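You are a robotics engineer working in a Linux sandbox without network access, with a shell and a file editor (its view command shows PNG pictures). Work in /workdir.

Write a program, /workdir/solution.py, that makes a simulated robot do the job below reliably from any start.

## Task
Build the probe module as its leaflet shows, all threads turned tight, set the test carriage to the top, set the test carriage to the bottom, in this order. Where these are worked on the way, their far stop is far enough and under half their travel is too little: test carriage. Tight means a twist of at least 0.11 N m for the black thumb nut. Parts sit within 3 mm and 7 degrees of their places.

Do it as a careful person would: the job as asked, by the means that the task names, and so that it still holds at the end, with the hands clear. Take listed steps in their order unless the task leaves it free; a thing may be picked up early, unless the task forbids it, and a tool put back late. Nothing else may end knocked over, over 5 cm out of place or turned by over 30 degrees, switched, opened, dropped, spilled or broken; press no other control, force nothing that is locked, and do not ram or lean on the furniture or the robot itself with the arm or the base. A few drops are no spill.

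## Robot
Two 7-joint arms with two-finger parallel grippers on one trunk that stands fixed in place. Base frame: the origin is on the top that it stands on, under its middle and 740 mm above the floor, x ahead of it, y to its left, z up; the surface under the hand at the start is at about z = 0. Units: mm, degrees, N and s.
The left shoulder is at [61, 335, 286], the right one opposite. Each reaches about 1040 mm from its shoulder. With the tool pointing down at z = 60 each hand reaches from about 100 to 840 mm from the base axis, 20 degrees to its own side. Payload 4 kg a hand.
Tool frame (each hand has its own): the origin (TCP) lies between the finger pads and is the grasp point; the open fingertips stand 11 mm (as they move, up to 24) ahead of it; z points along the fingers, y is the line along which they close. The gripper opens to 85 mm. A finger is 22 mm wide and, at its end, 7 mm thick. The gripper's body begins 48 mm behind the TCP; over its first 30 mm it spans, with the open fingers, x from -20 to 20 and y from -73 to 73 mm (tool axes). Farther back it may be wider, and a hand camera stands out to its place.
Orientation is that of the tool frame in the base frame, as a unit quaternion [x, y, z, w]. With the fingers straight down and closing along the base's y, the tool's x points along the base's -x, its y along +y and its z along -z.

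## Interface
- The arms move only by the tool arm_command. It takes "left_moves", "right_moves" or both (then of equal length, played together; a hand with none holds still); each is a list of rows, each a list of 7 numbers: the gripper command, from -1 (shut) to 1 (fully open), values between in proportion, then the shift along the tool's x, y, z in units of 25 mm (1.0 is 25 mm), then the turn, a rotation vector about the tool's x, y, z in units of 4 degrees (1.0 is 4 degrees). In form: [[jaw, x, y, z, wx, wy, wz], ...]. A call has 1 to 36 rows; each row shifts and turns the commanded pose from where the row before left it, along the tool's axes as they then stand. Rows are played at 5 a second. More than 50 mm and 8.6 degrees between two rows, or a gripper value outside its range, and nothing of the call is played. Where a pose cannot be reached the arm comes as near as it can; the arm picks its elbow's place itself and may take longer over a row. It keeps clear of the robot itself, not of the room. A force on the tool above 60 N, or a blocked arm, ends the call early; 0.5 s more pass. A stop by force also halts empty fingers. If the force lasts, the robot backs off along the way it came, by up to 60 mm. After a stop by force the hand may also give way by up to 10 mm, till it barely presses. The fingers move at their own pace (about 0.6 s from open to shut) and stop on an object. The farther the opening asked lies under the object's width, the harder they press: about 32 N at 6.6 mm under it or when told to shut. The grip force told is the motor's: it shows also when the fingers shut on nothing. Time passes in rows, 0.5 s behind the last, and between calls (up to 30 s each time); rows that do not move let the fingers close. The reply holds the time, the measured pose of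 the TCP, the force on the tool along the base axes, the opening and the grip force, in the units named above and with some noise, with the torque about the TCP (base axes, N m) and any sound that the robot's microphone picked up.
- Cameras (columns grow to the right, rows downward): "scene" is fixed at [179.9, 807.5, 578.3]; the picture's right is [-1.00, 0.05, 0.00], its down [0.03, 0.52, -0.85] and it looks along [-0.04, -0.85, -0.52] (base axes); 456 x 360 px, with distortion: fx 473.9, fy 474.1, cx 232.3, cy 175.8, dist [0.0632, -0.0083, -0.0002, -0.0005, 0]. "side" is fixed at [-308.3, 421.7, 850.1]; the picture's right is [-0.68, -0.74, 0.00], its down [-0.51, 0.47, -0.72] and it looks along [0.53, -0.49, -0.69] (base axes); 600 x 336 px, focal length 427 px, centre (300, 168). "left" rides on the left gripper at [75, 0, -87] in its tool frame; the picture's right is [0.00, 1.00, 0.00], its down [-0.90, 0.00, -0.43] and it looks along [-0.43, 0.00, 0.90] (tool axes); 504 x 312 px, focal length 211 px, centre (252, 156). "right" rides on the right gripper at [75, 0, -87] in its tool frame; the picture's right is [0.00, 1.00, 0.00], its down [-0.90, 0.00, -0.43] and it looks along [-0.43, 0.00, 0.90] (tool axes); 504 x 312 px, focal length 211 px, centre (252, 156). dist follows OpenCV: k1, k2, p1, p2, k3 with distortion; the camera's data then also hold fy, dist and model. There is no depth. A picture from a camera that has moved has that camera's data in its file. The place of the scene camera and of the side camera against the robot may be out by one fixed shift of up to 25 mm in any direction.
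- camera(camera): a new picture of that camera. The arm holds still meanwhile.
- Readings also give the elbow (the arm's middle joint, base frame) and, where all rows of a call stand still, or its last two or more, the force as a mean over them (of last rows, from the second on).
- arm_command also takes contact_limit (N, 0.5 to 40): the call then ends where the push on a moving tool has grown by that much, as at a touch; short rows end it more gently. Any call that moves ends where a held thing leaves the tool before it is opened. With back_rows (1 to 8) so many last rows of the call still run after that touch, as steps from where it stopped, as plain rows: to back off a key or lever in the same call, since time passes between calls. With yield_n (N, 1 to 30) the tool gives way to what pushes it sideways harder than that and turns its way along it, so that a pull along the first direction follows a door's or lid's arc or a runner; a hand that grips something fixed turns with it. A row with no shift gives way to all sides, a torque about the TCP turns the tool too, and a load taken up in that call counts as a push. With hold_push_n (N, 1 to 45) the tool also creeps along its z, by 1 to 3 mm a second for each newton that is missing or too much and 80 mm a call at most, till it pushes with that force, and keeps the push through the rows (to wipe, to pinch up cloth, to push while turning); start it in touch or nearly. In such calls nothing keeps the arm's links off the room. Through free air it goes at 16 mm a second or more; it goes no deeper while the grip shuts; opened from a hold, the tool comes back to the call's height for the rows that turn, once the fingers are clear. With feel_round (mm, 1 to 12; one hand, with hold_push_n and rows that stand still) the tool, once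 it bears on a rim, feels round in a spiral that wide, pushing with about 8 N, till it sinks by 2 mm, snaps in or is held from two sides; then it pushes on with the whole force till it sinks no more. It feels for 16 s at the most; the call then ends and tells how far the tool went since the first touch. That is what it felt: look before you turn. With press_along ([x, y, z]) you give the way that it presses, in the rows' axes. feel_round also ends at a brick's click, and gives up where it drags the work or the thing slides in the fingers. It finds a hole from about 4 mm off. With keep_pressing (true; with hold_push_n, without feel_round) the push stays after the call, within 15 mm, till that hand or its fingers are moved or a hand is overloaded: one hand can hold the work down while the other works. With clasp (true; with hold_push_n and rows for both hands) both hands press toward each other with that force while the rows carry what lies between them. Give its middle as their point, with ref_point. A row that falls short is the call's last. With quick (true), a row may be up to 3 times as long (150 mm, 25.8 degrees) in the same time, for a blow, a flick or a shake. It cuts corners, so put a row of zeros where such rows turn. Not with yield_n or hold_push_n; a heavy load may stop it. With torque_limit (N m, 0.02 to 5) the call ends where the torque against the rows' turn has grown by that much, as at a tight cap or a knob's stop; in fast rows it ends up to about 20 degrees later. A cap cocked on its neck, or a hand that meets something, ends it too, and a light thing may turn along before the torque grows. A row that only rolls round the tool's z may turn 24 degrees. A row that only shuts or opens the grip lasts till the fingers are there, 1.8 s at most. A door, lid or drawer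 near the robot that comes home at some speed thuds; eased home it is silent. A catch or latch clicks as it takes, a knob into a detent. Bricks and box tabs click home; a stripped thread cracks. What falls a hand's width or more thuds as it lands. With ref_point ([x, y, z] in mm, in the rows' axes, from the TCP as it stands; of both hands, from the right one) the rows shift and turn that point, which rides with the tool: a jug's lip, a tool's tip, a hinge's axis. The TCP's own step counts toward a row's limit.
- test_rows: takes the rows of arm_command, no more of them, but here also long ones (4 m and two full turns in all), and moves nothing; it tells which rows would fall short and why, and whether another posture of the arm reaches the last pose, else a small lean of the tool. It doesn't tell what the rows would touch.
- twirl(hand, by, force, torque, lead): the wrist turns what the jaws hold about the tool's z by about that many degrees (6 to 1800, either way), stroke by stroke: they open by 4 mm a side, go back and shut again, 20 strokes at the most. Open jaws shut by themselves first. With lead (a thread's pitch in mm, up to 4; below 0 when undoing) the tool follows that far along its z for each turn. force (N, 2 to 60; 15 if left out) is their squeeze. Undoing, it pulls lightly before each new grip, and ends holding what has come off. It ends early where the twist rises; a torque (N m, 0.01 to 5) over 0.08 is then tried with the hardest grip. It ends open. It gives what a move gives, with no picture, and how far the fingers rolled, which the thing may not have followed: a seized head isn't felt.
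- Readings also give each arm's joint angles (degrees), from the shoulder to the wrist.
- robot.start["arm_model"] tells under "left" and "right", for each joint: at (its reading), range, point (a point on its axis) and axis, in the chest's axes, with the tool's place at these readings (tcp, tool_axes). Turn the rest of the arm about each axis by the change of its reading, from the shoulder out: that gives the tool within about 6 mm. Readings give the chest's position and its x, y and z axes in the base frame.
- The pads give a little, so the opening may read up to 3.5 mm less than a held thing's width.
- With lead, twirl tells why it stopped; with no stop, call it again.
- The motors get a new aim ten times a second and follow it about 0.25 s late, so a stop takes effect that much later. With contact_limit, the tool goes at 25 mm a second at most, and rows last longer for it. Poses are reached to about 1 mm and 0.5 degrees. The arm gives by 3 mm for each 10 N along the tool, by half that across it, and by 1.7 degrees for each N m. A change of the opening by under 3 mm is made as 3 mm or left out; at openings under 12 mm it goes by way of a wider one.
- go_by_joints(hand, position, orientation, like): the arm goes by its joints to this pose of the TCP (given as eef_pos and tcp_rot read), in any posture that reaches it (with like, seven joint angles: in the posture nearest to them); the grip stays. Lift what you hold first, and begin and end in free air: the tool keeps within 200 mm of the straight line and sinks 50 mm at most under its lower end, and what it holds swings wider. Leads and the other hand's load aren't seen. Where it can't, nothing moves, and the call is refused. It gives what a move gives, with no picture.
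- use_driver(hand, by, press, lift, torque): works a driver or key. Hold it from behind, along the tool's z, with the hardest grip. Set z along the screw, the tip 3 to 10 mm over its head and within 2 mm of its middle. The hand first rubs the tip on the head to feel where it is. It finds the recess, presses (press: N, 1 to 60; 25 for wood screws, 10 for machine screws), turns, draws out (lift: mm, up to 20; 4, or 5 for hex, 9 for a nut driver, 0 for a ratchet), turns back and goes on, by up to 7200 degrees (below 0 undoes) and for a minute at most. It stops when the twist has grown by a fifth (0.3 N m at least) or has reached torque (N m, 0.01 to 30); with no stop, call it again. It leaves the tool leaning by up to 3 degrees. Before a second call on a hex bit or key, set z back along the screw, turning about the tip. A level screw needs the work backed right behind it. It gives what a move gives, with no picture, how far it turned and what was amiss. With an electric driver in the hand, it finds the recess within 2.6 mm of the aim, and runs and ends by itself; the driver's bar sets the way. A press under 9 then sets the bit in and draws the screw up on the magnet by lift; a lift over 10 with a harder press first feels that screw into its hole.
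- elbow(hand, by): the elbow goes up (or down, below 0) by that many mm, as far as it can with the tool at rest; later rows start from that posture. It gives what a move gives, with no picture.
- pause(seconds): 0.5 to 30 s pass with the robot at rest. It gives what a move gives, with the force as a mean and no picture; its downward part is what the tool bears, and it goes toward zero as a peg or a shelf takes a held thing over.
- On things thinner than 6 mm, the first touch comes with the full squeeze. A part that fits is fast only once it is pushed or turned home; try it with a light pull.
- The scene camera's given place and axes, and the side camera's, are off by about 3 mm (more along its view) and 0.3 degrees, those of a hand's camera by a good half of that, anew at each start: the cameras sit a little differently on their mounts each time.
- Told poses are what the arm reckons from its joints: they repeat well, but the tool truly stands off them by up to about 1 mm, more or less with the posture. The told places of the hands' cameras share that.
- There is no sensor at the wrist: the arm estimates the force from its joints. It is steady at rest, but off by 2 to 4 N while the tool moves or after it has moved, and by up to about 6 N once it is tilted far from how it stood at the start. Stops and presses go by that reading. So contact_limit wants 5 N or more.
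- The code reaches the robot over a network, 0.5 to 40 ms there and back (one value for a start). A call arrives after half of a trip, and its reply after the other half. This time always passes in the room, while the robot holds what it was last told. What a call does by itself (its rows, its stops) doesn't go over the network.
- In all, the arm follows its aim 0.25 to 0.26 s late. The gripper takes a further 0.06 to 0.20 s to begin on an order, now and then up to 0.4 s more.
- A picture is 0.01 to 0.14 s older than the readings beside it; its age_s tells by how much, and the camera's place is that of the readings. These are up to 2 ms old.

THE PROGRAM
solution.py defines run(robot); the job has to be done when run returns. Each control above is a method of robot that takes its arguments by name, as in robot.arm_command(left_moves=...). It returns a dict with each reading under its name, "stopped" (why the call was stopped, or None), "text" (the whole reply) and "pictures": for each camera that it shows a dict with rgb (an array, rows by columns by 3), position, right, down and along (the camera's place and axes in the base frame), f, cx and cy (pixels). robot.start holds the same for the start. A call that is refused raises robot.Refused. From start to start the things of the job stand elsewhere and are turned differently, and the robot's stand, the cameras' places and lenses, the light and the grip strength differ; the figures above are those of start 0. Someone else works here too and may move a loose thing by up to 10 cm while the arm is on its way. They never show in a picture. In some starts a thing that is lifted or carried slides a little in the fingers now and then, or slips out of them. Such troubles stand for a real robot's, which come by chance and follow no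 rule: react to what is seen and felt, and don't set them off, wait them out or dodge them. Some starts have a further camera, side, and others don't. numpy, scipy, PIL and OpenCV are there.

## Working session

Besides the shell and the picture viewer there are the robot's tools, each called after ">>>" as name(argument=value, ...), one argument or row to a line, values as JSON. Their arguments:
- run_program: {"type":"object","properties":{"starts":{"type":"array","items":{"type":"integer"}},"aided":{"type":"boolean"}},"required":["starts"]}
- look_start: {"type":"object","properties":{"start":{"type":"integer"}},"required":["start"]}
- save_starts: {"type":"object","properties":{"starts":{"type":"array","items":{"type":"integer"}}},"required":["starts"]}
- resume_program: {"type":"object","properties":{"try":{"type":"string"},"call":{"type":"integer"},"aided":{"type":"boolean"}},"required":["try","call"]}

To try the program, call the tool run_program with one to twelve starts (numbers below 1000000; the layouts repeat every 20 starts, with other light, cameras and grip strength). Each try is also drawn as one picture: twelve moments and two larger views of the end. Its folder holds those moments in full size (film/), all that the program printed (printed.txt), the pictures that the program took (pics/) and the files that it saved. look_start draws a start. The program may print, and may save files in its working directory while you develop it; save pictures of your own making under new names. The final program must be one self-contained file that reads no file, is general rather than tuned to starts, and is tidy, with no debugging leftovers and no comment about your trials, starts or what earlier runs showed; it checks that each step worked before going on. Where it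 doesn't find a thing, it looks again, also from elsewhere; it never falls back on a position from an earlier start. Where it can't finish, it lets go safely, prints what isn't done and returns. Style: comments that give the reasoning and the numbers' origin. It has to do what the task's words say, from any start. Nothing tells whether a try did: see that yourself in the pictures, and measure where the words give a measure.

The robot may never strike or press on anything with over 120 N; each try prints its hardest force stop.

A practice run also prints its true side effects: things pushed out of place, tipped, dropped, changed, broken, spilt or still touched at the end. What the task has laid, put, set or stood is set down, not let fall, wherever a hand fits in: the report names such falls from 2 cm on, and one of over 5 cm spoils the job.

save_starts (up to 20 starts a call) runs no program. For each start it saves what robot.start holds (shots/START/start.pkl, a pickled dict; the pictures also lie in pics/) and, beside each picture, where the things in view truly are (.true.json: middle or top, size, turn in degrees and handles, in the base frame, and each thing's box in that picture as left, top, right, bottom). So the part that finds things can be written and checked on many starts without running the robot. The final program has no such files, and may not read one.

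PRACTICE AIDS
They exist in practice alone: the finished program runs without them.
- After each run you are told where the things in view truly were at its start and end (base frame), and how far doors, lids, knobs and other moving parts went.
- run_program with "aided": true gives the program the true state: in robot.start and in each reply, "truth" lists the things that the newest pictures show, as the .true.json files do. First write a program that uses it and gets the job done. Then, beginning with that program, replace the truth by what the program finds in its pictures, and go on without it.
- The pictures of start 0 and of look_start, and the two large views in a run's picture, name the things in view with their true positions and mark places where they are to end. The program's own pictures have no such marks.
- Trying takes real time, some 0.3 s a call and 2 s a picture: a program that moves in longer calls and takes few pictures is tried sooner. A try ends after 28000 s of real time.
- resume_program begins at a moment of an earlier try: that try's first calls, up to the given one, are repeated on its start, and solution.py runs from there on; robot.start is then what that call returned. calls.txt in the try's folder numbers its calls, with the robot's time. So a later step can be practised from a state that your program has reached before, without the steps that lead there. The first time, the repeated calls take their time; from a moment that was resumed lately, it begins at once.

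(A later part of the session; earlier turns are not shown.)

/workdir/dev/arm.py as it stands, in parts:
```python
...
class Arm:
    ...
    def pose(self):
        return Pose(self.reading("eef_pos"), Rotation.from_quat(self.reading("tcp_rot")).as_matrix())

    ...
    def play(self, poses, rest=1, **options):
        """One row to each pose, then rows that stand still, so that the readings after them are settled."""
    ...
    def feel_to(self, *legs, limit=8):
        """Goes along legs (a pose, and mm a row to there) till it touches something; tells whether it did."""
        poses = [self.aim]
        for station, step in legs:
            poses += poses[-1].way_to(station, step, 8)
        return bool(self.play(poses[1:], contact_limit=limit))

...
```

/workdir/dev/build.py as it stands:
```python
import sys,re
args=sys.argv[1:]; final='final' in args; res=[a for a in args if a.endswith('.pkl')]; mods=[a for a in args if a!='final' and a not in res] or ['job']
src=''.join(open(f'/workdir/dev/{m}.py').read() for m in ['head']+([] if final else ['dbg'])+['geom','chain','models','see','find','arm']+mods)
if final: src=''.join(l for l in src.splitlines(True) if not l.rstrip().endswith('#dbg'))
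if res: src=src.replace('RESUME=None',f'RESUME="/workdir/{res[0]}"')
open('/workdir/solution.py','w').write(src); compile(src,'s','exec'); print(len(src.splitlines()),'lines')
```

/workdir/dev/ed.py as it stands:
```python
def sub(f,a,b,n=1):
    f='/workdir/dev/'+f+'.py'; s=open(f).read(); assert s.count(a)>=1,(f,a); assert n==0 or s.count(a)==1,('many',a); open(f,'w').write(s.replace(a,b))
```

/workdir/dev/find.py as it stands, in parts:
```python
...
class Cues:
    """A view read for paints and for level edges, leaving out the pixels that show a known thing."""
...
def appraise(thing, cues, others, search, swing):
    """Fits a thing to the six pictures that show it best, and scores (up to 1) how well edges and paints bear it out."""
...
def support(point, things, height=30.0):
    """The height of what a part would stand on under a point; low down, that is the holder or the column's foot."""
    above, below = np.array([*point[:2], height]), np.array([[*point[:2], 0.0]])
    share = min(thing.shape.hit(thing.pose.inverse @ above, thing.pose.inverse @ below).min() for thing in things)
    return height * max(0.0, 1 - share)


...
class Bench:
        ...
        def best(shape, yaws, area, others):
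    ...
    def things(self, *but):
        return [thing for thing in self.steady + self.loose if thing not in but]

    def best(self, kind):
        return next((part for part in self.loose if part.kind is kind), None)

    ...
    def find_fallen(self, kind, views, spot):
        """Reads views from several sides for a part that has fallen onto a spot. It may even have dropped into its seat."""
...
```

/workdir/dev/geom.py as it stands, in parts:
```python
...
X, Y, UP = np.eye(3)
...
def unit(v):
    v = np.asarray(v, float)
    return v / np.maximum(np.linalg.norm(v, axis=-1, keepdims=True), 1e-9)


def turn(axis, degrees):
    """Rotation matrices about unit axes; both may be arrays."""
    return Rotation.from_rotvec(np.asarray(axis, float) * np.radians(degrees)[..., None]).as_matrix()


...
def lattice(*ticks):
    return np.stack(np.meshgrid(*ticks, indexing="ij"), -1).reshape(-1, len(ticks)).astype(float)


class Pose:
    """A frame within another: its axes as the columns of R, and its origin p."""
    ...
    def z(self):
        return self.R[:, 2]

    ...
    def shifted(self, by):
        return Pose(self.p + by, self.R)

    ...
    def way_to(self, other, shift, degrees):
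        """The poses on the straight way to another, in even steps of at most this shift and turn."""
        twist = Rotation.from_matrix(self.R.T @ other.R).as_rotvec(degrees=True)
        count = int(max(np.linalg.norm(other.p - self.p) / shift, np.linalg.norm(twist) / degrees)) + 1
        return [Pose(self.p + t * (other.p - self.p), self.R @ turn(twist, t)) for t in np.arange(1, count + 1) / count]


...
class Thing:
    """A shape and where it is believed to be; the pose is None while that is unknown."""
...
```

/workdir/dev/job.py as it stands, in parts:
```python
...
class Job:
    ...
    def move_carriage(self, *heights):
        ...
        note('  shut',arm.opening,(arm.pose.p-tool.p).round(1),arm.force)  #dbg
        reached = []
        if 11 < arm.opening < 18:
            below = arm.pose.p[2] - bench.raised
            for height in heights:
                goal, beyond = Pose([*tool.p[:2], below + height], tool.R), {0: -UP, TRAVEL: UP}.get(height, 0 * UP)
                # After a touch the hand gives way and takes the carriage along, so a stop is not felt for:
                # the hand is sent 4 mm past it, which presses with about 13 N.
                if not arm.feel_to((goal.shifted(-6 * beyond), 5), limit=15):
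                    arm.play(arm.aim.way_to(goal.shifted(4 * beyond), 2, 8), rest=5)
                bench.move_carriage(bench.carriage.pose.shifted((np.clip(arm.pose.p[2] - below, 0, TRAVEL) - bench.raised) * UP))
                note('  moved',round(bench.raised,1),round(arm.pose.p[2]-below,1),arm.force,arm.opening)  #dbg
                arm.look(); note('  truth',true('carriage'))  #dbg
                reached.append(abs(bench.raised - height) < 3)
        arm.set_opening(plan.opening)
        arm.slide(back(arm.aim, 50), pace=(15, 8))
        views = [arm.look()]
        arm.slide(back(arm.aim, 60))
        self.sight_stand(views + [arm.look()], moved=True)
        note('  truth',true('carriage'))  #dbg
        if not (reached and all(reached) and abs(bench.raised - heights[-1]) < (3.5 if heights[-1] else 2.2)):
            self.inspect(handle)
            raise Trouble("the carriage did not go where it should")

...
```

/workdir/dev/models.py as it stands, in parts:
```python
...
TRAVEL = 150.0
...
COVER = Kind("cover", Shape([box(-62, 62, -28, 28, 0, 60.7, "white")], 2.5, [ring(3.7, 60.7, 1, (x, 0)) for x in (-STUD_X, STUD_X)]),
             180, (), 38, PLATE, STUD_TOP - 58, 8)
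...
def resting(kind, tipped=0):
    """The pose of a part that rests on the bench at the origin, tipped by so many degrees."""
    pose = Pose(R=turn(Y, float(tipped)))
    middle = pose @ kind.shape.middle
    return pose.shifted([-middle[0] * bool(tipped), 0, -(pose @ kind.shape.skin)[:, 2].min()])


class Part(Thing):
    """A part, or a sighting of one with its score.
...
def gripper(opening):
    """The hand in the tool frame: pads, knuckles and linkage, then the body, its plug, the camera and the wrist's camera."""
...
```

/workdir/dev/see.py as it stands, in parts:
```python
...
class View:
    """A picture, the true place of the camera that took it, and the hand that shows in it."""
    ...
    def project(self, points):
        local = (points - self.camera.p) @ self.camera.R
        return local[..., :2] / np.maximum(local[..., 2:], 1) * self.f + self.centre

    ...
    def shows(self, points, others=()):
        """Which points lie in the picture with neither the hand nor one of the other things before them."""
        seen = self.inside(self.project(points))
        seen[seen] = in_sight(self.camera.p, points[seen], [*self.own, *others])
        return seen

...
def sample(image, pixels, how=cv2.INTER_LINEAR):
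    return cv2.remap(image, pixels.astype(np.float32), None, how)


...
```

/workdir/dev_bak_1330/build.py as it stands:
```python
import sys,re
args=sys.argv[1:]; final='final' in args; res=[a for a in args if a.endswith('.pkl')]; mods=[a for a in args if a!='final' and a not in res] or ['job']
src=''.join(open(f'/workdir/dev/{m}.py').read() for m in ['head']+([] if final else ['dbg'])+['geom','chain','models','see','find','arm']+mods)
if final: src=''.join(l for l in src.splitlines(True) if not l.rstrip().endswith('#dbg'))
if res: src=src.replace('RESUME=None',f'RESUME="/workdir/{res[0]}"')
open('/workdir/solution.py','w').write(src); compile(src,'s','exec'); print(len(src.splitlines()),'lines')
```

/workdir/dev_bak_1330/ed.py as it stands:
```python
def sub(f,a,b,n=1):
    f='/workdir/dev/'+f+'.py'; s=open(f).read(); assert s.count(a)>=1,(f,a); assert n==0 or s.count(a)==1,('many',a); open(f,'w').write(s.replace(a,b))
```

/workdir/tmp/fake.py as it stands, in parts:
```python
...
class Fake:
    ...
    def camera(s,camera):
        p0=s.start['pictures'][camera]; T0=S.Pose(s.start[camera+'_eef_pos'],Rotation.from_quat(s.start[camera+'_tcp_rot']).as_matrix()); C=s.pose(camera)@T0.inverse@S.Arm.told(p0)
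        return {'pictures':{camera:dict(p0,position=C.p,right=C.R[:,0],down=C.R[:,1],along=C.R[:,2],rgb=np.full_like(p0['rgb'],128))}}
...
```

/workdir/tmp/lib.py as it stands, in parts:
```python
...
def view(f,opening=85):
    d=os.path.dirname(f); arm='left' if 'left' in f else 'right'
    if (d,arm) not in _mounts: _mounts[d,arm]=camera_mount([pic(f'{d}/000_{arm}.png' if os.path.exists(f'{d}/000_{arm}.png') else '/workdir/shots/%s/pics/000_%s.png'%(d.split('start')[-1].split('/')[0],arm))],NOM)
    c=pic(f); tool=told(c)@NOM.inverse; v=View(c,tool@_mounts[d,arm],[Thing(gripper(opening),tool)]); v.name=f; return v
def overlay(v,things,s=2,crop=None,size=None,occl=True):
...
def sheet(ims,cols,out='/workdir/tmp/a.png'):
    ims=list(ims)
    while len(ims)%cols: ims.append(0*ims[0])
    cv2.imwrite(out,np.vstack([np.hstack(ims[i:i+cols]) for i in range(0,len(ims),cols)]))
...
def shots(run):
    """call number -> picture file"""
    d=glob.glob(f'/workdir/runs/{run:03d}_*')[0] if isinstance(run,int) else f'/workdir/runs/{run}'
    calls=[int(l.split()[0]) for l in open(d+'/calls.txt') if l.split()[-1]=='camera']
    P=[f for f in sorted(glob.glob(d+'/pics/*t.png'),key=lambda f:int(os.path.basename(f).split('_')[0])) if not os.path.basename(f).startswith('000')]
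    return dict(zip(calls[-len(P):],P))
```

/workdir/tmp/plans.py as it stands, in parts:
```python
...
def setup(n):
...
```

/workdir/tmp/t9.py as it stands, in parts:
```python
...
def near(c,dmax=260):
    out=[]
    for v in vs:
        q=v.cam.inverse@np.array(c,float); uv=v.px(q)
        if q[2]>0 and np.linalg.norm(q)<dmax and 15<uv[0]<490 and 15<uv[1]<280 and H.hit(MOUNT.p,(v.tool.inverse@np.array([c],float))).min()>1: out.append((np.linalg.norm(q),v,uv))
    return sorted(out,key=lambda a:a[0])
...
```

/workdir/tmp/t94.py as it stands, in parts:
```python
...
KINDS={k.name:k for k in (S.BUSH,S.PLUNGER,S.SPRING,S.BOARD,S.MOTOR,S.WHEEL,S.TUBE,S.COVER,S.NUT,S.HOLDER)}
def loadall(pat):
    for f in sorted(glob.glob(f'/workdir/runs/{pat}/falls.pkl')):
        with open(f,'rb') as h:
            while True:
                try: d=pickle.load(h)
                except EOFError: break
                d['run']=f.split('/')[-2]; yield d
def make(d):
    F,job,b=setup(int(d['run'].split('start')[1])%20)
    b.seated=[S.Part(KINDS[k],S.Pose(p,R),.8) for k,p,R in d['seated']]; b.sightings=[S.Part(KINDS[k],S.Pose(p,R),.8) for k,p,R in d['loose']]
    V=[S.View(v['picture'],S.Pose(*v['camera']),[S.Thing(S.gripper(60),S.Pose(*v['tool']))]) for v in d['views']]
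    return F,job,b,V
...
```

```bash
cd /workdir && cat dev/dbg.py && cat tmp/lib.py && cat tmp/t94.py && ls runs/046_start69 | head -30 && ls runs/046_start69/pics | wc -l && ls tmp/t10*.py tmp/t11*.py 2>/dev/null
```

```text
import time as _time
np.set_printoptions(precision=2,suppress=True,linewidth=200)
class DBG: link=None; truth=[]; t0=_time.process_time(); calls=0
def note(*a):
    with open('log.txt','a') as f: print(f"[{DBG.link.readings['time'] if DBG.link else 0:6.1f} {_time.process_time()-DBG.t0:4.0f} #{DBG.calls}]",*a,file=f)
def true(word,near=None):
    T=[t for t in DBG.truth if word.split()[-1] in t['name'] and t.get('centre') is not None]
    if near is not None: T=sorted(T,key=lambda t:np.linalg.norm(np.subtract(t['centre'],near)))[:1]
    return [(t['centre'],t.get('tilt'),t.get('yaw'),t.get('now')) for t in T]
def brief(r): return ' | '.join(l for l in r['text'].splitlines() if not l.startswith(('left_','right_','chest','time','head pan','left joint','right joint')))[:260]
class Spy:
    def __init__(s,robot): s.robot=robot; s.start=robot.start; s.Refused=robot.Refused
    def __getattr__(s,name):
        def f(**k):
            try: r=getattr(s.robot,name)(**k)
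            except s.Refused as e: note('  REFUSED',name,e); raise
            DBG.calls+=1
            if DBG.calls>MAX_CALLS or DBG.calls>DBG.step+MAX_STEP: raise SystemExit('practice: too many calls')
            if name=='camera': T=r.get('truth',[]); DBG.truth=T['things'] if isinstance(T,dict) else T
            elif brief(r) not in('','taken'): note('   >',name,brief(r))
            return r
        return f
import pickle as _pickle
RESUME=None
TRACE_NUT=False; MAX_TROUBLES=5; MAX_CALLS=1200; MAX_STEP=300; DBG.troubles=0
DBG.job=None; DBG.step=1e9
def keep(name,d):
    with open(name+'.pkl','ab') as f: _pickle.dump(d,f)
def _named():
    G=globals(); N={k:v for k,v in G.items() if isinstance(v,(Shape,Kind,type)) and k not in('Rotation','cached_property')}
    N.update({k+'.shape':v.shape for k,v in G.items() if isinstance(v,Kind)}); N['link']=DBG.link; return N
def save(job):
    left=len(job.to_build); job.__dict__.pop("survey",None)
    ids={id(v):k for k,v in _named().items()}
    class P(_pickle.Pickler):
        def persistent_id(s,o): return ids.get(id(o))
    try:
        with open(f'state_{DBG.calls}.pkl','wb') as f: P(f,0).dump((job.__dict__,left,DBG.calls))
    except Exception as e: note('nosave',e)
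    note('STEP',left); DBG.step=DBG.calls
def restore(robot):
    if not RESUME: return None
    DBG.link=Link(Spy(robot)); N=_named()
    class U(_pickle.Unpickler):
        def persistent_load(s,k): return N[k]
    DBG.job,left,DBG.calls=U(open(RESUME,'rb')).load()
    return DBG.job,left
import sys,json,glob,pickle,time,os
for _m in ('head','geom','chain','models','see','find'):
    if os.path.exists(f'/workdir/dev/{_m}.py'): exec(compile(open(f'/workdir/dev/{_m}.py').read(),_m+'.py','exec'))
def note(*a): pass
class DBG: pass
np.set_printoptions(precision=2,suppress=True,linewidth=170)
_a=np.radians(25.5)
NOM=Pose([75,0,-87.3],np.array([[0,1,0],[-np.cos(_a),0,-np.sin(_a)],[-np.sin(_a),0,np.cos(_a)]]).T)
def pic(f):
    c=json.load(open(f[:-4]+'.json')); c['rgb']=cv2.imread(f)[...,::-1]; return c
def told(c): return Pose(c['position'],Rotation.from_matrix(np.array([c['right'],c['down'],c['along']]).T).as_matrix())
_mounts={}
def view(f,opening=85):
    d=os.path.dirname(f); arm='left' if 'left' in f else 'right'
    if (d,arm) not in _mounts: _mounts[d,arm]=camera_mount([pic(f'{d}/000_{arm}.png' if os.path.exists(f'{d}/000_{arm}.png') else '/workdir/shots/%s/pics/000_%s.png'%(d.split('start')[-1].split('/')[0],arm))],NOM)
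    c=pic(f); tool=told(c)@NOM.inverse; v=View(c,tool@_mounts[d,arm],[Thing(gripper(opening),tool)]); v.name=f; return v
def overlay(v,things,s=2,crop=None,size=None,occl=True):
    E=[v.outline(t,[o for o in things if o is not t] if occl else []) for t in things]
    if crop is None: M=np.array([[s,0,s/2-.5],[0,s,s/2-.5]],float); sz=(504*s,312*s)
    else:
        c=v.project(crop.middle); h=np.abs(v.project(crop.pose@crop.shape.skin)-c).max()+8; s=size/2/h; M=np.array([[s,0,size/2-s*c[0]],[0,s,size/2-s*c[1]]]); sz=(size,size)
    im=cv2.warpAffine((255*(v.rgb[...,::-1]/255.)**.75).astype(np.uint8),M,sz,flags=cv2.INTER_CUBIC)
    for e in E:
        if not len(e.points): continue
        a=v.agreement(e,np.zeros((1,3)))[0]
        for p,w in zip(e.pixels,a): cv2.circle(im,tuple((M[:,:2]@p+M[:,2]).round().astype(int).tolist()),1,(0,220,0) if w>.4 else (0,0,255),-1)
    return im
def sheet(ims,cols,out='/workdir/tmp/a.png'):
    ims=list(ims)
    while len(ims)%cols: ims.append(0*ims[0])
    cv2.imwrite(out,np.vstack([np.hstack(ims[i:i+cols]) for i in range(0,len(ims),cols)]))
from t15 import truth
NAMES={'brass guide bush':BUSH,'red probe plunger':PLUNGER,'blue coil spring':SPRING,'green sensor board':BOARD,'small square motor':MOTOR,'spacer tube':TUBE,'white module cover':COVER,'yellow encoder wheel':WHEEL,'black thumb nut':NUT}
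def world(n):
    T=truth(n); get=lambda k:[t for t in T if t['name']==k]
    c=get('test carriage')[0]['centre']; S=Pose([round((c[0]-69.7)/5)*5,c[1]+2,0]); l=get('probe module leaflet')[0]
    W=dict(S=S,leaflet=Pose([*l['centre'][:2],0],turn(UP,l['yaw']+90.))@Pose([-96.5,0,0]),parts=[])
    for k,K in NAMES.items():
        for t in get(k):
            p=Part(K,Pose([*t['centre'][:2],max(0,t['foot_top_z'][0]) if t.get('tilt',0)<5 and 'foot_top_z' in t else 0],turn(UP,t['yaw']+(90. if K in(COVER,BOARD) else 0.)))); p.t=t; W['parts'].append(p)
    W['holder']=[p for p in W['parts'] if p.kind is BOARD][0].pose
    W['fixed']=[Thing(CARRIAGE,S),Thing(COLUMN,S),Thing(MAST,Pose()),Thing(LEAFLET,W['leaflet']),Thing(HOLDER.shape,W['holder'])]+[Thing(ARM_FOOT,Pose([61,y,286])) for y in(335,-335)]
    return W
def survey(n):
    d=glob.glob(f'/workdir/runs/01[89]_start{n}/pics')[0]
    return [view(f) for f in sorted(glob.glob(d+'/*t.png'))]
def shots(run):
    """call number -> picture file"""
    d=glob.glob(f'/workdir/runs/{run:03d}_*')[0] if isinstance(run,int) else f'/workdir/runs/{run}'
    calls=[int(l.split()[0]) for l in open(d+'/calls.txt') if l.split()[-1]=='camera']
    P=[f for f in sorted(glob.glob(d+'/pics/*t.png'),key=lambda f:int(os.path.basename(f).split('_')[0])) if not os.path.basename(f).startswith('000')]
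    return dict(zip(calls[-len(P):],P))
# find + plan on all saved falls
import sys,time,glob,pickle
ARGS=sys.argv[1:]; sys.argv=sys.argv[:1]
from plans import *
KINDS={k.name:k for k in (S.BUSH,S.PLUNGER,S.SPRING,S.BOARD,S.MOTOR,S.WHEEL,S.TUBE,S.COVER,S.NUT,S.HOLDER)}
def loadall(pat):
    for f in sorted(glob.glob(f'/workdir/runs/{pat}/falls.pkl')):
        with open(f,'rb') as h:
            while True:
                try: d=pickle.load(h)
                except EOFError: break
                d['run']=f.split('/')[-2]; yield d
def make(d):
    F,job,b=setup(int(d['run'].split('start')[1])%20)
    b.seated=[S.Part(KINDS[k],S.Pose(p,R),.8) for k,p,R in d['seated']]; b.sightings=[S.Part(KINDS[k],S.Pose(p,R),.8) for k,p,R in d['loose']]
    V=[S.View(v['picture'],S.Pose(*v['camera']),[S.Thing(S.gripper(60),S.Pose(*v['tool']))]) for v in d['views']]
    return F,job,b,V
S.true=lambda *a:[]
if __name__=='__main__':
    D=list(loadall(ARGS[0])); sel=eval(ARGS[1]) if len(ARGS)>1 else range(len(D))
    for i in sel:
        if i>=len(D): break
        d=D[i]; F,job,b,V=make(d); k=KINDS[d['kind']]
        T=[t for t in d['truth'] if not any(np.linalg.norm(p.middle-t['centre'])<4 for p in b.seated+b.sightings)]; t=T[0] if T else None
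        t0=time.process_time(); spot=np.array([*d['at'][:2],S.support(d['at'],b.steady,200)+10]); n=len(b.seated); b.find_fallen(k,V,spot); t1=time.process_time()
        p=b.best(k); msg=f"{i} {d['run'][-7:]} {k.name} true {b.stand.inverse@np.array(t['centre']) if t else None} {t['tilt'] if t else ''}"
        if len(b.seated)>n: print(msg,'SEATED',flush=True); continue
        if not p or t and np.linalg.norm(p.middle-t['centre'])>30: print(msg,'not found',flush=True); continue
        plan,tipped=job.plan_pick(p,[x for kk,x in S.STEPS if kk is k][0])
        print(msg,'found',b.stand.inverse@p.middle,round(p.pose.tilt),'%.2f'%p.score,'|',show(plan,tipped),'%.0f+%.0fs'%(t1-t0,time.process_time()-t1),flush=True)
        pickle.dump((p.pose.p,p.pose.R),open(f'/workdir/tmp/fall_{d["run"]}_{i}.pkl','wb'))
calls.txt
check.pkl
film
film.png
hand.pkl
log.txt
pics
printed.txt
solution.py
state_123.pkl
state_150.pkl
state_185.pkl
state_188.pkl
state_328.pkl
state_331.pkl
state_34.pkl
state_546.pkl
state_549.pkl
state_552.pkl
state_593.pkl
state_622.pkl
state_649.pkl
state_69.pkl
state_96.pkl
492
tmp/t10.py
tmp/t100.py
tmp/t101.py
tmp/t102.py
tmp/t103.py
tmp/t104.py
tmp/t105.py
tmp/t106.py
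tmp/t11.py
```

```bash
cd /workdir && cat > /tmp/e.py <<'EOF'
from ed import sub
sub('job', """                if not arm.feel_to((goal.shifted(-6 * beyond), 5), limit=15):
                    arm.play(arm.aim.way_to(goal.shifted(4 * beyond), 2, 8), rest=5)
""", """                if free := not arm.feel_to((goal.shifted(-6 * beyond), 5), limit=15):
                    arm.play(arm.aim.way_to(goal.shifted(4 * beyond), 2, 8), rest=5)
""")
sub('job', """                reached.append(abs(bench.raised - height) < 3)
""", """                reached.append(abs(bench.raised - height) < 3)
                if free and height == TRAVEL:
                    # The push comes off first, or its ending would be felt as a touch on the way down.
                    arm.play(arm.aim.way_to(goal.shifted(-6 * UP), 2, 8), rest=3)
""")
EOF
cd dev && PYTHONPATH=. python /tmp/e.py && cd .. && python dev/build.py && cat tmp/t105.py tmp/t106.py 2>/dev/null | head -80
```

```text
2510 lines
from lib import *
P=shots('046_start69')
m=Part(MOTOR,Pose([415,119,0],turn(UP,180.))@resting(MOTOR,90)); 
c=Part(COVER,Pose([311,-132,0]))
ims=[overlay(view(P[k],60),[],crop=m,size=300) for k in P if 166<k<183 or 188<k<210][:10]
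print([k for k in P if 166<k<183 or 188<k<210][:10],[k for k in P if 662<k<695])
ims+=[overlay(view(P[k],60),[],crop=c,size=300) for k in P if 662<k<695 and k not in(682,685)][:5]
sheet(ims,5)
from lib import *
P=shots('046_start69')
def rect(v,pose,side):
    xs=np.arange(-70,70,.25); zs=np.arange(68,-8,-.25)
    pts=np.stack([*np.meshgrid(xs,zs)],-1); pts=np.stack([pts[...,0],0*pts[...,0]+28*side,pts[...,1]],-1)
    im=sample(v.rgb,v.project(pts@pose.R.T+pose.p),cv2.INTER_CUBIC)[...,::-1].clip(0,255).astype(np.uint8).copy()
    for x in range(-60,61,10): cv2.line(im,((x+70)*4,0),((x+70)*4,10+10*(x==0)),(0,0,255),1)
    for z in range(0,61,10): cv2.line(im,(0,(68-z)*4),(12,(68-z)*4),(0,0,255),1)
    return im
ims=[]
V=[view(P[k],70) for k in(688,691,693)]
for a in(0,180):
    R=turn(UP,47.+a)@turn(X,90.); c=Part(COVER,Pose(np.array([311.6,-133,28])-R@COVER.shape.middle,R))
    print(appraise(c,[Cues(v,[]) for v in V],[],6,4),c.middle,c.pose.z)
    ims.append(rect(V[2],c.pose,1))
# upright cover from both sides
u=Part(COVER,Pose([382,-106.8,0],turn(UP,53.)))
best={}
for k,f in P.items():
    if k>655: break
    v=view(f,40); e=u.pose.inverse@v.camera.p; s=np.sign(e[1]); pts=u.pose@lattice([-50,0,50],[29*s],[20,55])
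    if v.shows(pts).all():
        q=(abs(e[1])-28)/np.linalg.norm(e-[0,28*s,40])**3
        if q>best.get(s,(0,))[0]: best[s]=(q,k,v)
print({s:b[1] for s,b in best.items()})
ims+=[rect(b[2],u.pose,s) for s,b in best.items()]
sheet(ims,2)
```

```bash
cd /workdir/tmp && export OMP_NUM_THREADS=1 OPENBLAS_NUM_THREADS=1 && cat > t107.py <<'EOF'
import sys,glob,pickle
from t94 import *
D=[d for d in loadall('*')]
for i,d in enumerate(D):
    if d['kind'] in('motor','cover'):
        print(i,d['run'],d['kind'],len(d['views']),[{k:t[k] for k in t if k in('centre','tilt','yaw','axes','size','up')} for t in d['truth']][:1])
print(D[0]['truth'][0])
EOF
python t107.py; python t105.py; grep -n "ends" ../runs/04[0-6]*/log.txt | head -40
```

```text
7 035_start26 motor 4 [{'centre': [269.0, 69.0, 20.0], 'size': [28.0, 28.0, 42.0], 'yaw': 91.0, 'tilt': 90}]
10 035_start27 cover 4 [{'centre': [380.0, 54.0, 104.0], 'size': [56.0, 124.0, 61.0], 'yaw': 88.0, 'tilt': 8}]
13 035_start28 cover 4 [{'centre': [364.0, 3.0, 102.0], 'size': [56.0, 124.0, 61.0], 'yaw': 91.0, 'tilt': 9}]
16 036_start24 motor 4 [{'centre': [302.0, -89.0, 14.0], 'size': [28.0, 28.0, 42.0], 'yaw': 4.0, 'tilt': 90}]
17 036_start24 motor 4 [{'centre': [367.0, 55.0, 72.0], 'size': [28.0, 28.0, 42.0], 'yaw': 179.0, 'tilt': 139}]
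35 037_start29 cover 4 [{'centre': [324.0, -50.0, 28.0], 'size': [56.0, 124.0, 61.0], 'yaw': -86.0, 'tilt': 90}]
36 037_start29 cover 4 []
43 038_start31 motor 4 [{'centre': [357.0, -103.0, 14.0], 'size': [28.0, 28.0, 42.0], 'yaw': -160.0, 'tilt': 90}]
{'name': 'brass guide bush', 'centre': [365.0, 52.0, 65.0], 'size': [22.0, 22.0, 20.0], 'yaw': 117.0, 'tilt': 180, 'foot_top_z': [55.0, 75.0]}
[169, 173, 177, 181, 191, 194, 198, 204, 207, 209] [666, 670, 674, 678, 682, 685, 688, 691, 693]
../runs/042_start62/log.txt:322:[ 543.6   88 #325]   ends 232 96 []
../runs/043_start59/log.txt:100:[ 236.4   78 #116]   ends 149 142 []
../runs/044_start55/log.txt:48:[ 161.8   56 #64]   ends 149 147 []
../runs/046_start69/log.txt:140:[ 326.5  111 #181]   ends 508 521 []
../runs/046_start69/log.txt:151:[ 411.4  160 #204]   ends 549 560 []
../runs/046_start69/log.txt:159:[ 449.9  166 #209]   ends 312 311 []
../runs/046_start69/log.txt:167:[ 489.7  213 #230]   ends 514 542 []
../runs/046_start69/log.txt:181:[ 573.4  264 #265]   ends 532 533 []
../runs/046_start69/log.txt:190:[ 611.9  269 #270]   ends 300 303 []
../runs/046_start69/log.txt:198:[ 665.2  321 #292]   ends 511 481 []
../runs/046_start69/log.txt:207:[ 702.5  326 #297]   ends 391 397 []
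../runs/046_start69/log.txt:222:[ 748.8  377 #322]   ends 491 547 []
../runs/046_start69/log.txt:233:[ 801.9  380 #337]   ends 268 270 []
../runs/046_start69/log.txt:271:[ 883.6  395 #377]   ends 73 96 []
../runs/046_start69/log.txt:286:[ 892.8  398 #383]   ends 171 217 []
../runs/046_start69/log.txt:301:[ 902.1  401 #389]   ends 162 195 []
../runs/046_start69/log.txt:326:[ 941.2  406 #412]   ends 131 66 []
../runs/046_start69/log.txt:355:[1035.9  456 #473]   ends 419 372 []
../runs/046_start69/log.txt:362:[1073.4  461 #478]   ends 576 530 []
../runs/046_start69/log.txt:379:[1123.3  476 #501]   ends 211 168 []
../runs/046_start69/log.txt:396:[1157.0  479 #523]   ends 241 111 []
```

View /workdir/tmp/a.png

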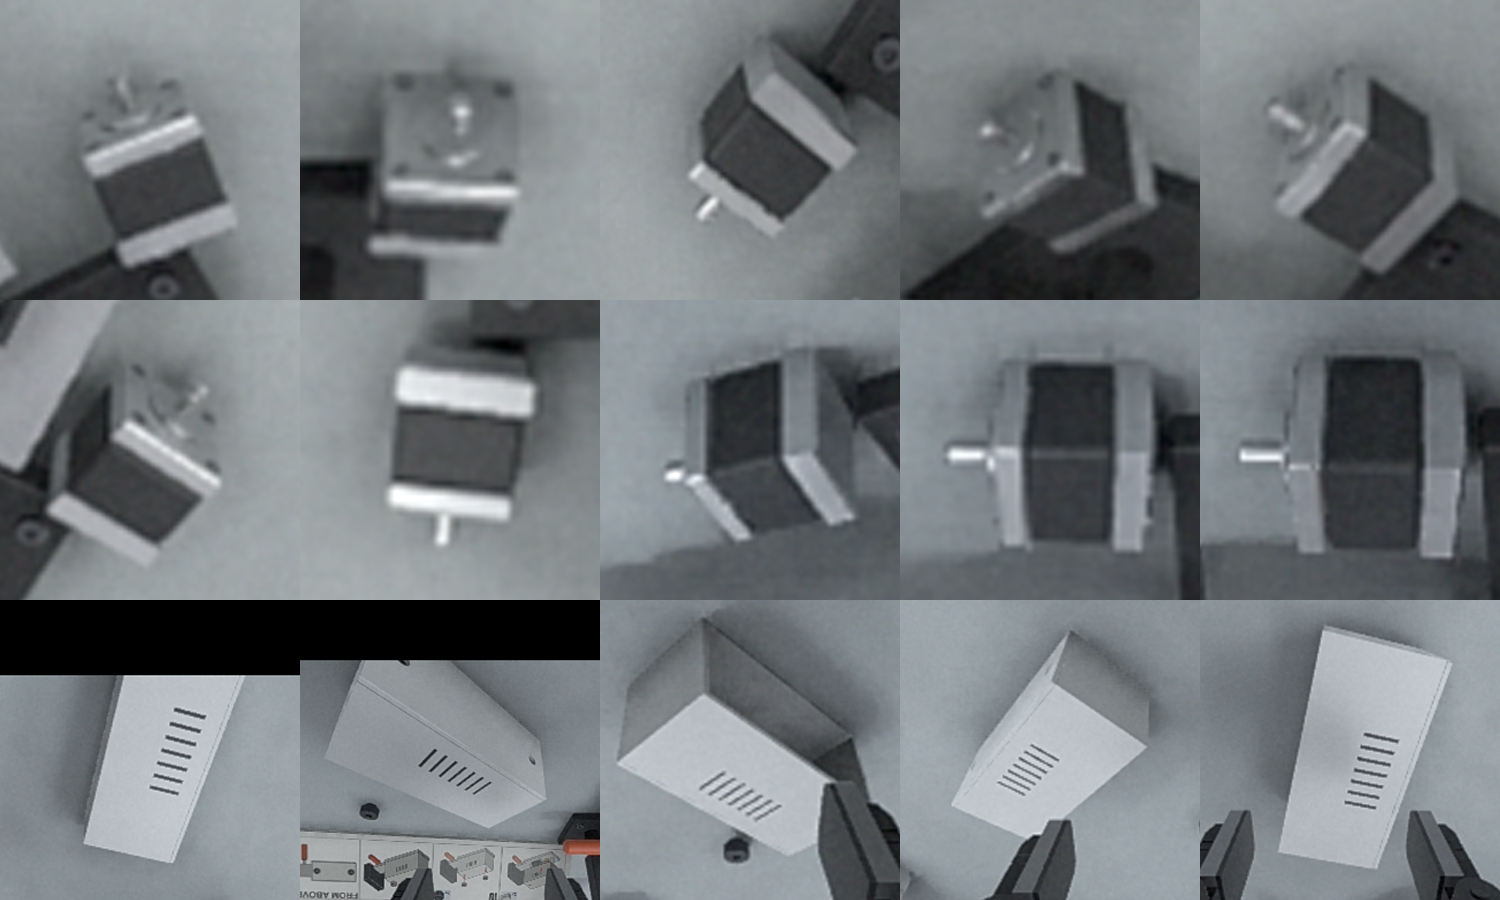

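```bash
cd /workdir/tmp && export OMP_NUM_THREADS=1 OPENBLAS_NUM_THREADS=1 && cat > t108.py <<'EOF'
import sys,glob,pickle
from t94 import *
import lib,cv2
TELLS={S.MOTOR:S.lattice([0],[0],np.arange(33,42,2)),S.COVER:S.lattice(np.linspace(-20,20,7),[-28,28],[33,39.5,46])}
def disc(r): return cv2.getStructuringElement(cv2.MORPH_ELLIPSE,(2*max(1,round(r))+1,)*2)
def tell(part,view,others,r=2.3,d=1.5):
    points=part.pose@TELLS[part.kind]
    points=points[view.shows(points+4*S.unit(view.camera.p-points),others+[part])]
    if not len(points): return np.nan,0
    scale=view.f/np.linalg.norm(part.middle-view.camera.p); light=view.rgb.sum(2)
    op,cl=(cv2.morphologyEx(light,h,disc(r*scale)) for h in(cv2.MORPH_OPEN,cv2.MORPH_CLOSE))
    det=(light-op)/(light+1) if part.kind is S.MOTOR else (cl-light)/(cl+1)
    det=cv2.dilate(det,disc(d*scale))
    return S.sample(det,view.project(points)[None])[0].mean(),len(points)
def both(part,V,others,msg):
    cues=[S.Cues(v,others) for v in V]
    part.views=V if 20<part.pose.tilt<80 or 100<part.pose.tilt<160 else []
    s=S.appraise(part,cues,others,4,6)
    rival=S.Part(part.kind,part.pose@S.Pose(2*part.shape.centre[0],S.turn(S.X,180))); rival.views=part.views
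    if not part.lying: rival.pose=rival.pose.shifted((part.foot-rival.foot)*S.UP)
    S.appraise(rival,cues,others,1.6,0)
    print(msg,round(s,2),part.pose.z.round(1))
    for p in(part,rival): print('    ',' '.join('%.2f/%d'%tell(p,v,others) for v in V))
def V69(ks,op=60):
    P=lib.shots('046_start69'); out=[]
    for k in ks:
        v=lib.view(P[k],op); out.append(S.View(v.picture,S.Pose(v.camera.p,v.camera.R),[S.Thing(S.gripper(op),S.Pose(v.own[0].pose.p,v.own[0].pose.R))]))
    return out
if __name__=='__main__':
    F,job,b=setup(9)
    for ks in([169,173,177,181],[191,194,198,204],[207,209]):
        both(S.Part(S.MOTOR,S.Pose([415,119,0],S.turn(S.UP,180.))@S.resting(S.MOTOR,90)),V69(ks),b.steady,'69 motor')
    R=S.turn(S.UP,227.)@S.turn(S.X,90.)
    for ks in([666,670,674,678],[688,691,693]):
        both(S.Part(S.COVER,S.Pose(np.array([310.7,-131.7,28])-R@S.COVER.shape.middle,R)),V69(ks),b.steady,'69 cover')
    D=list(loadall('*'))
    for i in(7,16,17,43,10,13):
        d=D[i]; F,job,b,V=make(d); k=KINDS[d['kind']]
        spot=np.array([*d['at'][:2],S.support(d['at'],b.steady,200)+10]); b.find_fallen(k,V,spot); p=b.best(k)
        both(p,V,b.things(p),f"{i} {d['truth'][0]['yaw']} {d['truth'][0]['tilt']}")
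        lib.sheet([lib.overlay(v,[p],crop=p,size=250) for v in V],4,f'/workdir/tmp/m{i}.png')
    lib.sheet([cv2.imread(f'/workdir/tmp/m{i}.png') for i in(7,16,17,43)],1)
EOF
python t108.py
```

```text
69 motor 0.53 [-1.   0.1  0. ]
     0.22/5 0.25/1 0.53/3 0.29/5
     0.02/2 nan/0 0.10/5 nan/0
69 motor 0.61 [-1.   0.1  0. ]
     0.36/5 0.19/5 0.51/3 0.51/2
     0.10/2 0.00/1 0.04/5 0.22/5
69 motor 0.65 [-1.   0.1 -0. ]
     0.53/5 0.59/5
     0.27/5 0.39/5
69 cover 0.63 [-0.7  0.7  0. ]
     0.77/21 0.87/21 0.53/21 0.59/21
     0.02/21 0.08/21 0.02/21 0.01/21
69 cover 0.87 [-0.7  0.7 -0. ]
     0.76/21 0.64/21 0.77/21
     0.02/21 0.02/21 0.03/21
7 91.0 90 0.57 [-0.8 -0.6 -0. ]
     0.54/5 0.57/5 nan/0 0.59/2
     0.10/4 0.12/4 0.04/3 0.02/5
16 4.0 90 0.58 [ 0.1 -1.   0. ]
     0.50/5 0.06/5 0.02/1 0.20/5
     nan/0 nan/0 nan/0 nan/0
17 179.0 139 0.53 [-0.6  0.  -0.8]
     nan/0 nan/0 nan/0 nan/0
     0.10/1 0.02/5 0.04/1 0.21/5
43 -160.0 90 0.6 [ 0.8 -0.6 -0. ]
     0.42/5 nan/0 0.36/5 0.09/4
     0.03/3 nan/0 nan/0 0.02/5
10 88.0 8 0.7 [-0.1  0.   1. ]
     nan/0 nan/0 0.62/21 0.44/21
     nan/0 nan/0 0.04/21 0.01/21
13 91.0 9 0.5 [-0.1  0.1  1. ]
     nan/0 0.91/21 nan/0 0.93/21
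     nan/0 0.07/21 nan/0 0.06/21
```

View /workdir/tmp/a.png

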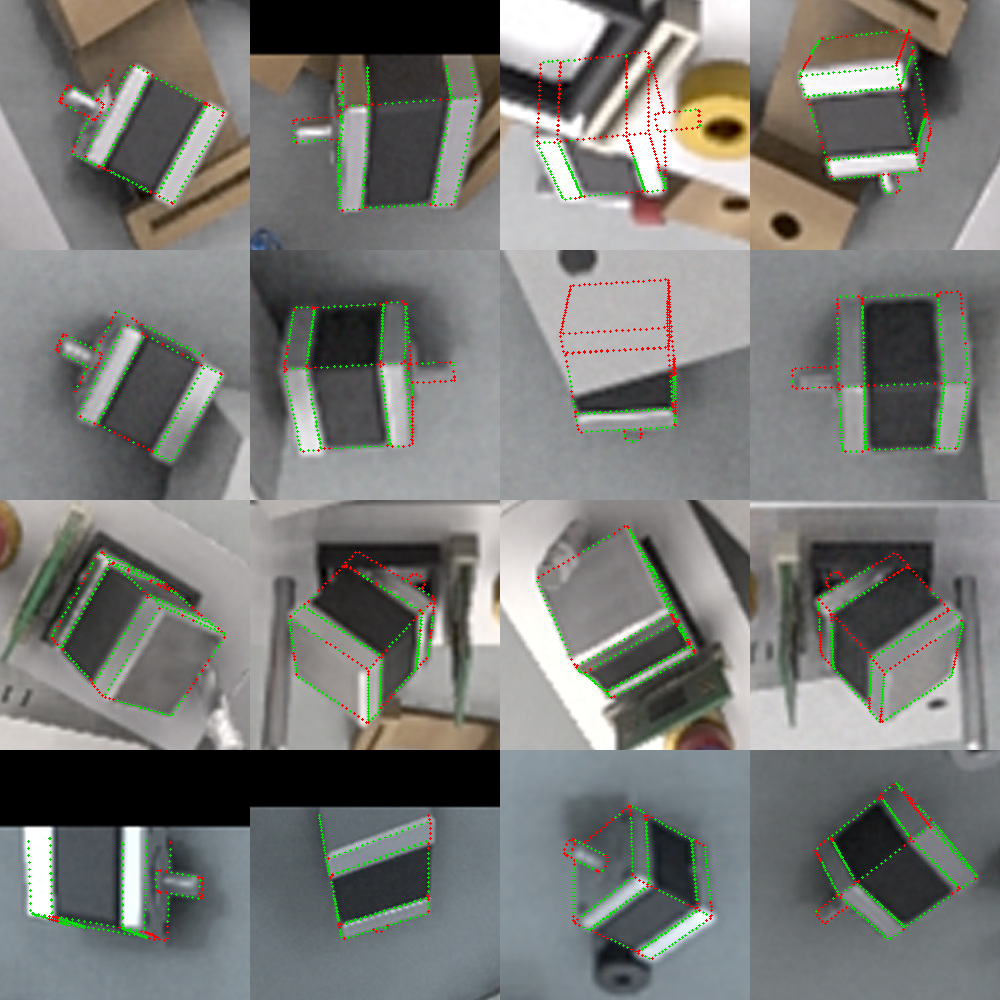

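```bash
cd /workdir/tmp && export OMP_NUM_THREADS=1 OPENBLAS_NUM_THREADS=1 && cat > t109.py <<'EOF'
import t108,re
from t108 import *
SH=S.lattice([0],[0],np.arange(33,42,2)); SC=S.lattice([-10.3,10.3],[-10.3,10.3],[30])
def tell(part,view,others,r=2.3,d=1.2):
    out=[]
    scale=view.f/np.linalg.norm(part.middle-view.camera.p); light=view.rgb.sum(2)
    op,cl=(cv2.morphologyEx(light,h,disc(r*scale)) for h in(cv2.MORPH_OPEN,cv2.MORPH_CLOSE))
    for pts,det in((SH,light-op),(SC,cl-light)):
        points=part.pose@pts
        points=points[view.shows(points+4*S.unit(view.camera.p-points),others+[part])]
        det=cv2.dilate(det,disc(d*scale))/np.median(light)
        out.append('%.2f/%d'%(S.sample(det,view.project(points)[None])[0].mean(),len(points)) if len(points) else '  -   ')
    return ','.join(out)
def both(part,V,others,msg):
    cues=[S.Cues(v,others) for v in V]
    part.views=V if 20<part.pose.tilt<80 or 100<part.pose.tilt<160 else []
    s=S.appraise(part,cues,others,4,6)
    rival=S.Part(part.kind,part.pose@S.Pose(2*part.shape.centre[0],S.turn(S.X,180))); rival.views=part.views
    if not part.lying: rival.pose=rival.pose.shifted((part.foot-rival.foot)*S.UP)
    S.appraise(rival,cues,others,1.6,0)
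    print(msg,round(s,2),part.pose.z.round(1),' | '.join(tell(part,v,others) for v in V))
    if part.lying: print('      false',' | '.join(tell(rival,v,others) for v in V))
def VV(run,ks,op=60):
    P=lib.shots(run); out=[]
    for k in ks:
        v=lib.view(P[k],op); out.append(S.View(v.picture,S.Pose(v.camera.p,v.camera.R),[S.Thing(S.gripper(op),S.Pose(v.own[0].pose.p,v.own[0].pose.R))]))
    return out
if __name__=='__main__':
    F,job,b=setup(9)
    for ks in([169,173,177,181],[191,194,198,204],[207,209]):
        both(S.Part(S.MOTOR,S.Pose([415,119,0],S.turn(S.UP,180.))@S.resting(S.MOTOR,90)),V69(ks),b.steady,'69 motor')
    D=list(loadall('*'))
    for i in(7,16,17,43):
        d=D[i]; F,job,b,V=make(d); k=KINDS[d['kind']]
        spot=np.array([*d['at'][:2],S.support(d['at'],b.steady,200)+10]); b.find_fallen(k,V,spot); p=b.best(k)
        both(p,V,b.things(p),f"{i}")
    for f in sorted(glob.glob('/workdir/runs/04[1-6]*/log.txt')):
        run=f.split('/')[-2]; L=open(f).read().split('\n'); P=lib.shots(run)
        for i,l in enumerate(L):
            if 'PLAN motor' in l:
                for l2 in L[i+1:i+6]:
                    m=re.search(r'#(\d+)\]   near.*\] \[ *([-\d.]+) +([-\d.]+) +([-\d.]+) *\] ([\d.]+) ([-\d.]+) \[',l2)
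                    if m and float(m[5])<1:
                        c=int(m[1]); ks=[k for k in P if k<=c][-2:]
                        both(S.Part(S.MOTOR,S.Pose([float(m[2]),float(m[3]),0],S.turn(S.UP,float(m[6])))),VV(run,ks,42),[],run); break
EOF
python t109.py
```

```text
69 motor 0.53 [-1.   0.1  0. ] 0.20/5,0.22/4 | 0.23/1,0.25/4 | 1.01/3,  -    | 0.32/5,0.24/3
      false 0.01/2,  -    |   -   ,  -    | 0.02/5,0.06/2 |   -   ,  -   
69 motor 0.61 [-1.   0.1  0. ] 0.43/5,0.20/4 | 0.21/5,0.35/4 | 0.89/3,  -    | 1.02/2,  -   
      false 0.02/2,  -    | 0.00/1,  -    | 0.02/5,0.07/2 | 0.09/5,0.11/3
69 motor 0.65 [-1.   0.1 -0. ] 1.06/5,  -    | 1.07/5,  -   
      false 0.08/5,  -    | 0.09/5,  -   
7 0.57 [-0.8 -0.6 -0. ] 0.77/5,  -    | 0.78/5,  -    |   -   ,  -    | 0.84/2,  -   
      false 0.08/4,  -    | 0.04/4,  -    | 0.04/3,  -    | 0.01/5,0.05/4
16 0.58 [ 0.1 -1.   0. ] 0.69/5,  -    | 0.05/5,  -    | 0.02/1,  -    | 0.16/5,  -   
      false   -   ,  -    |   -   ,  -    |   -   ,  -    |   -   ,  -   
17 0.53 [-0.6  0.  -0.8]   -   ,  -    |   -   ,  -    |   -   ,  -    |   -   ,  -   
      false 0.05/1,0.09/4 | 0.02/5,0.05/4 | 0.03/1,0.05/3 | 0.26/5,0.09/4
43 0.6 [ 0.8 -0.6 -0. ] 0.46/5,0.18/3 |   -   ,  -    | 0.40/5,0.25/3 | 0.09/4,  -   
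      false 0.02/3,  -    |   -   ,0.07/2 |   -   ,  -    | 0.02/5,  -   
042_start62 0.58 [-0. -0.  1.] 0.32/1,0.61/4 | 0.18/5,0.79/4
042_start62 0.66 [0. 0. 1.] 0.36/2,0.59/4 | 0.12/1,0.62/4
042_start63 0.63 [ 0. -0.  1.] 0.20/2,0.34/4 | 0.23/1,0.44/4
043_start59 0.74 [-0.  0.  1.] 0.29/2,0.41/4 | 0.51/1,0.82/4
044_start55 0.6 [0. 0. 1.] 0.17/2,0.19/4 | 0.15/1,0.23/4
044_start55 0.6 [0. 0. 1.] 0.17/2,0.19/4 | 0.15/1,0.23/4
044_start64 0.51 [0. 0. 1.] 0.08/1,0.47/4 | 0.41/1,0.60/4
045_start66 0.57 [-0. -0.  1.] 0.19/1,0.39/4 | 0.17/1,0.54/4
045_start67 0.68 [-0. -0.  1.] 0.04/2,0.18/4 | 0.11/2,0.22/4
046_start68 0.68 [-0. -0.  1.] 0.25/2,0.71/4 | 0.21/1,0.95/4
046_start69 0.6 [-0.  0.  1.] 0.03/2,0.28/4 | 0.17/1,0.41/4
046_start69 0.6 [-0.  0.  1.] 0.03/2,0.28/4 | 0.17/1,0.41/4
046_start69 0.4 [0. 0. 1.] 0.03/2,0.02/4 | 0.03/1,0.02/4
046_start69 0.66 [-0. -0.  1.] 0.21/2,0.30/4 | 0.23/1,0.42/4
046_start69 0.66 [-0. -0.  1.] 0.21/2,0.30/4 | 0.23/1,0.42/4
```

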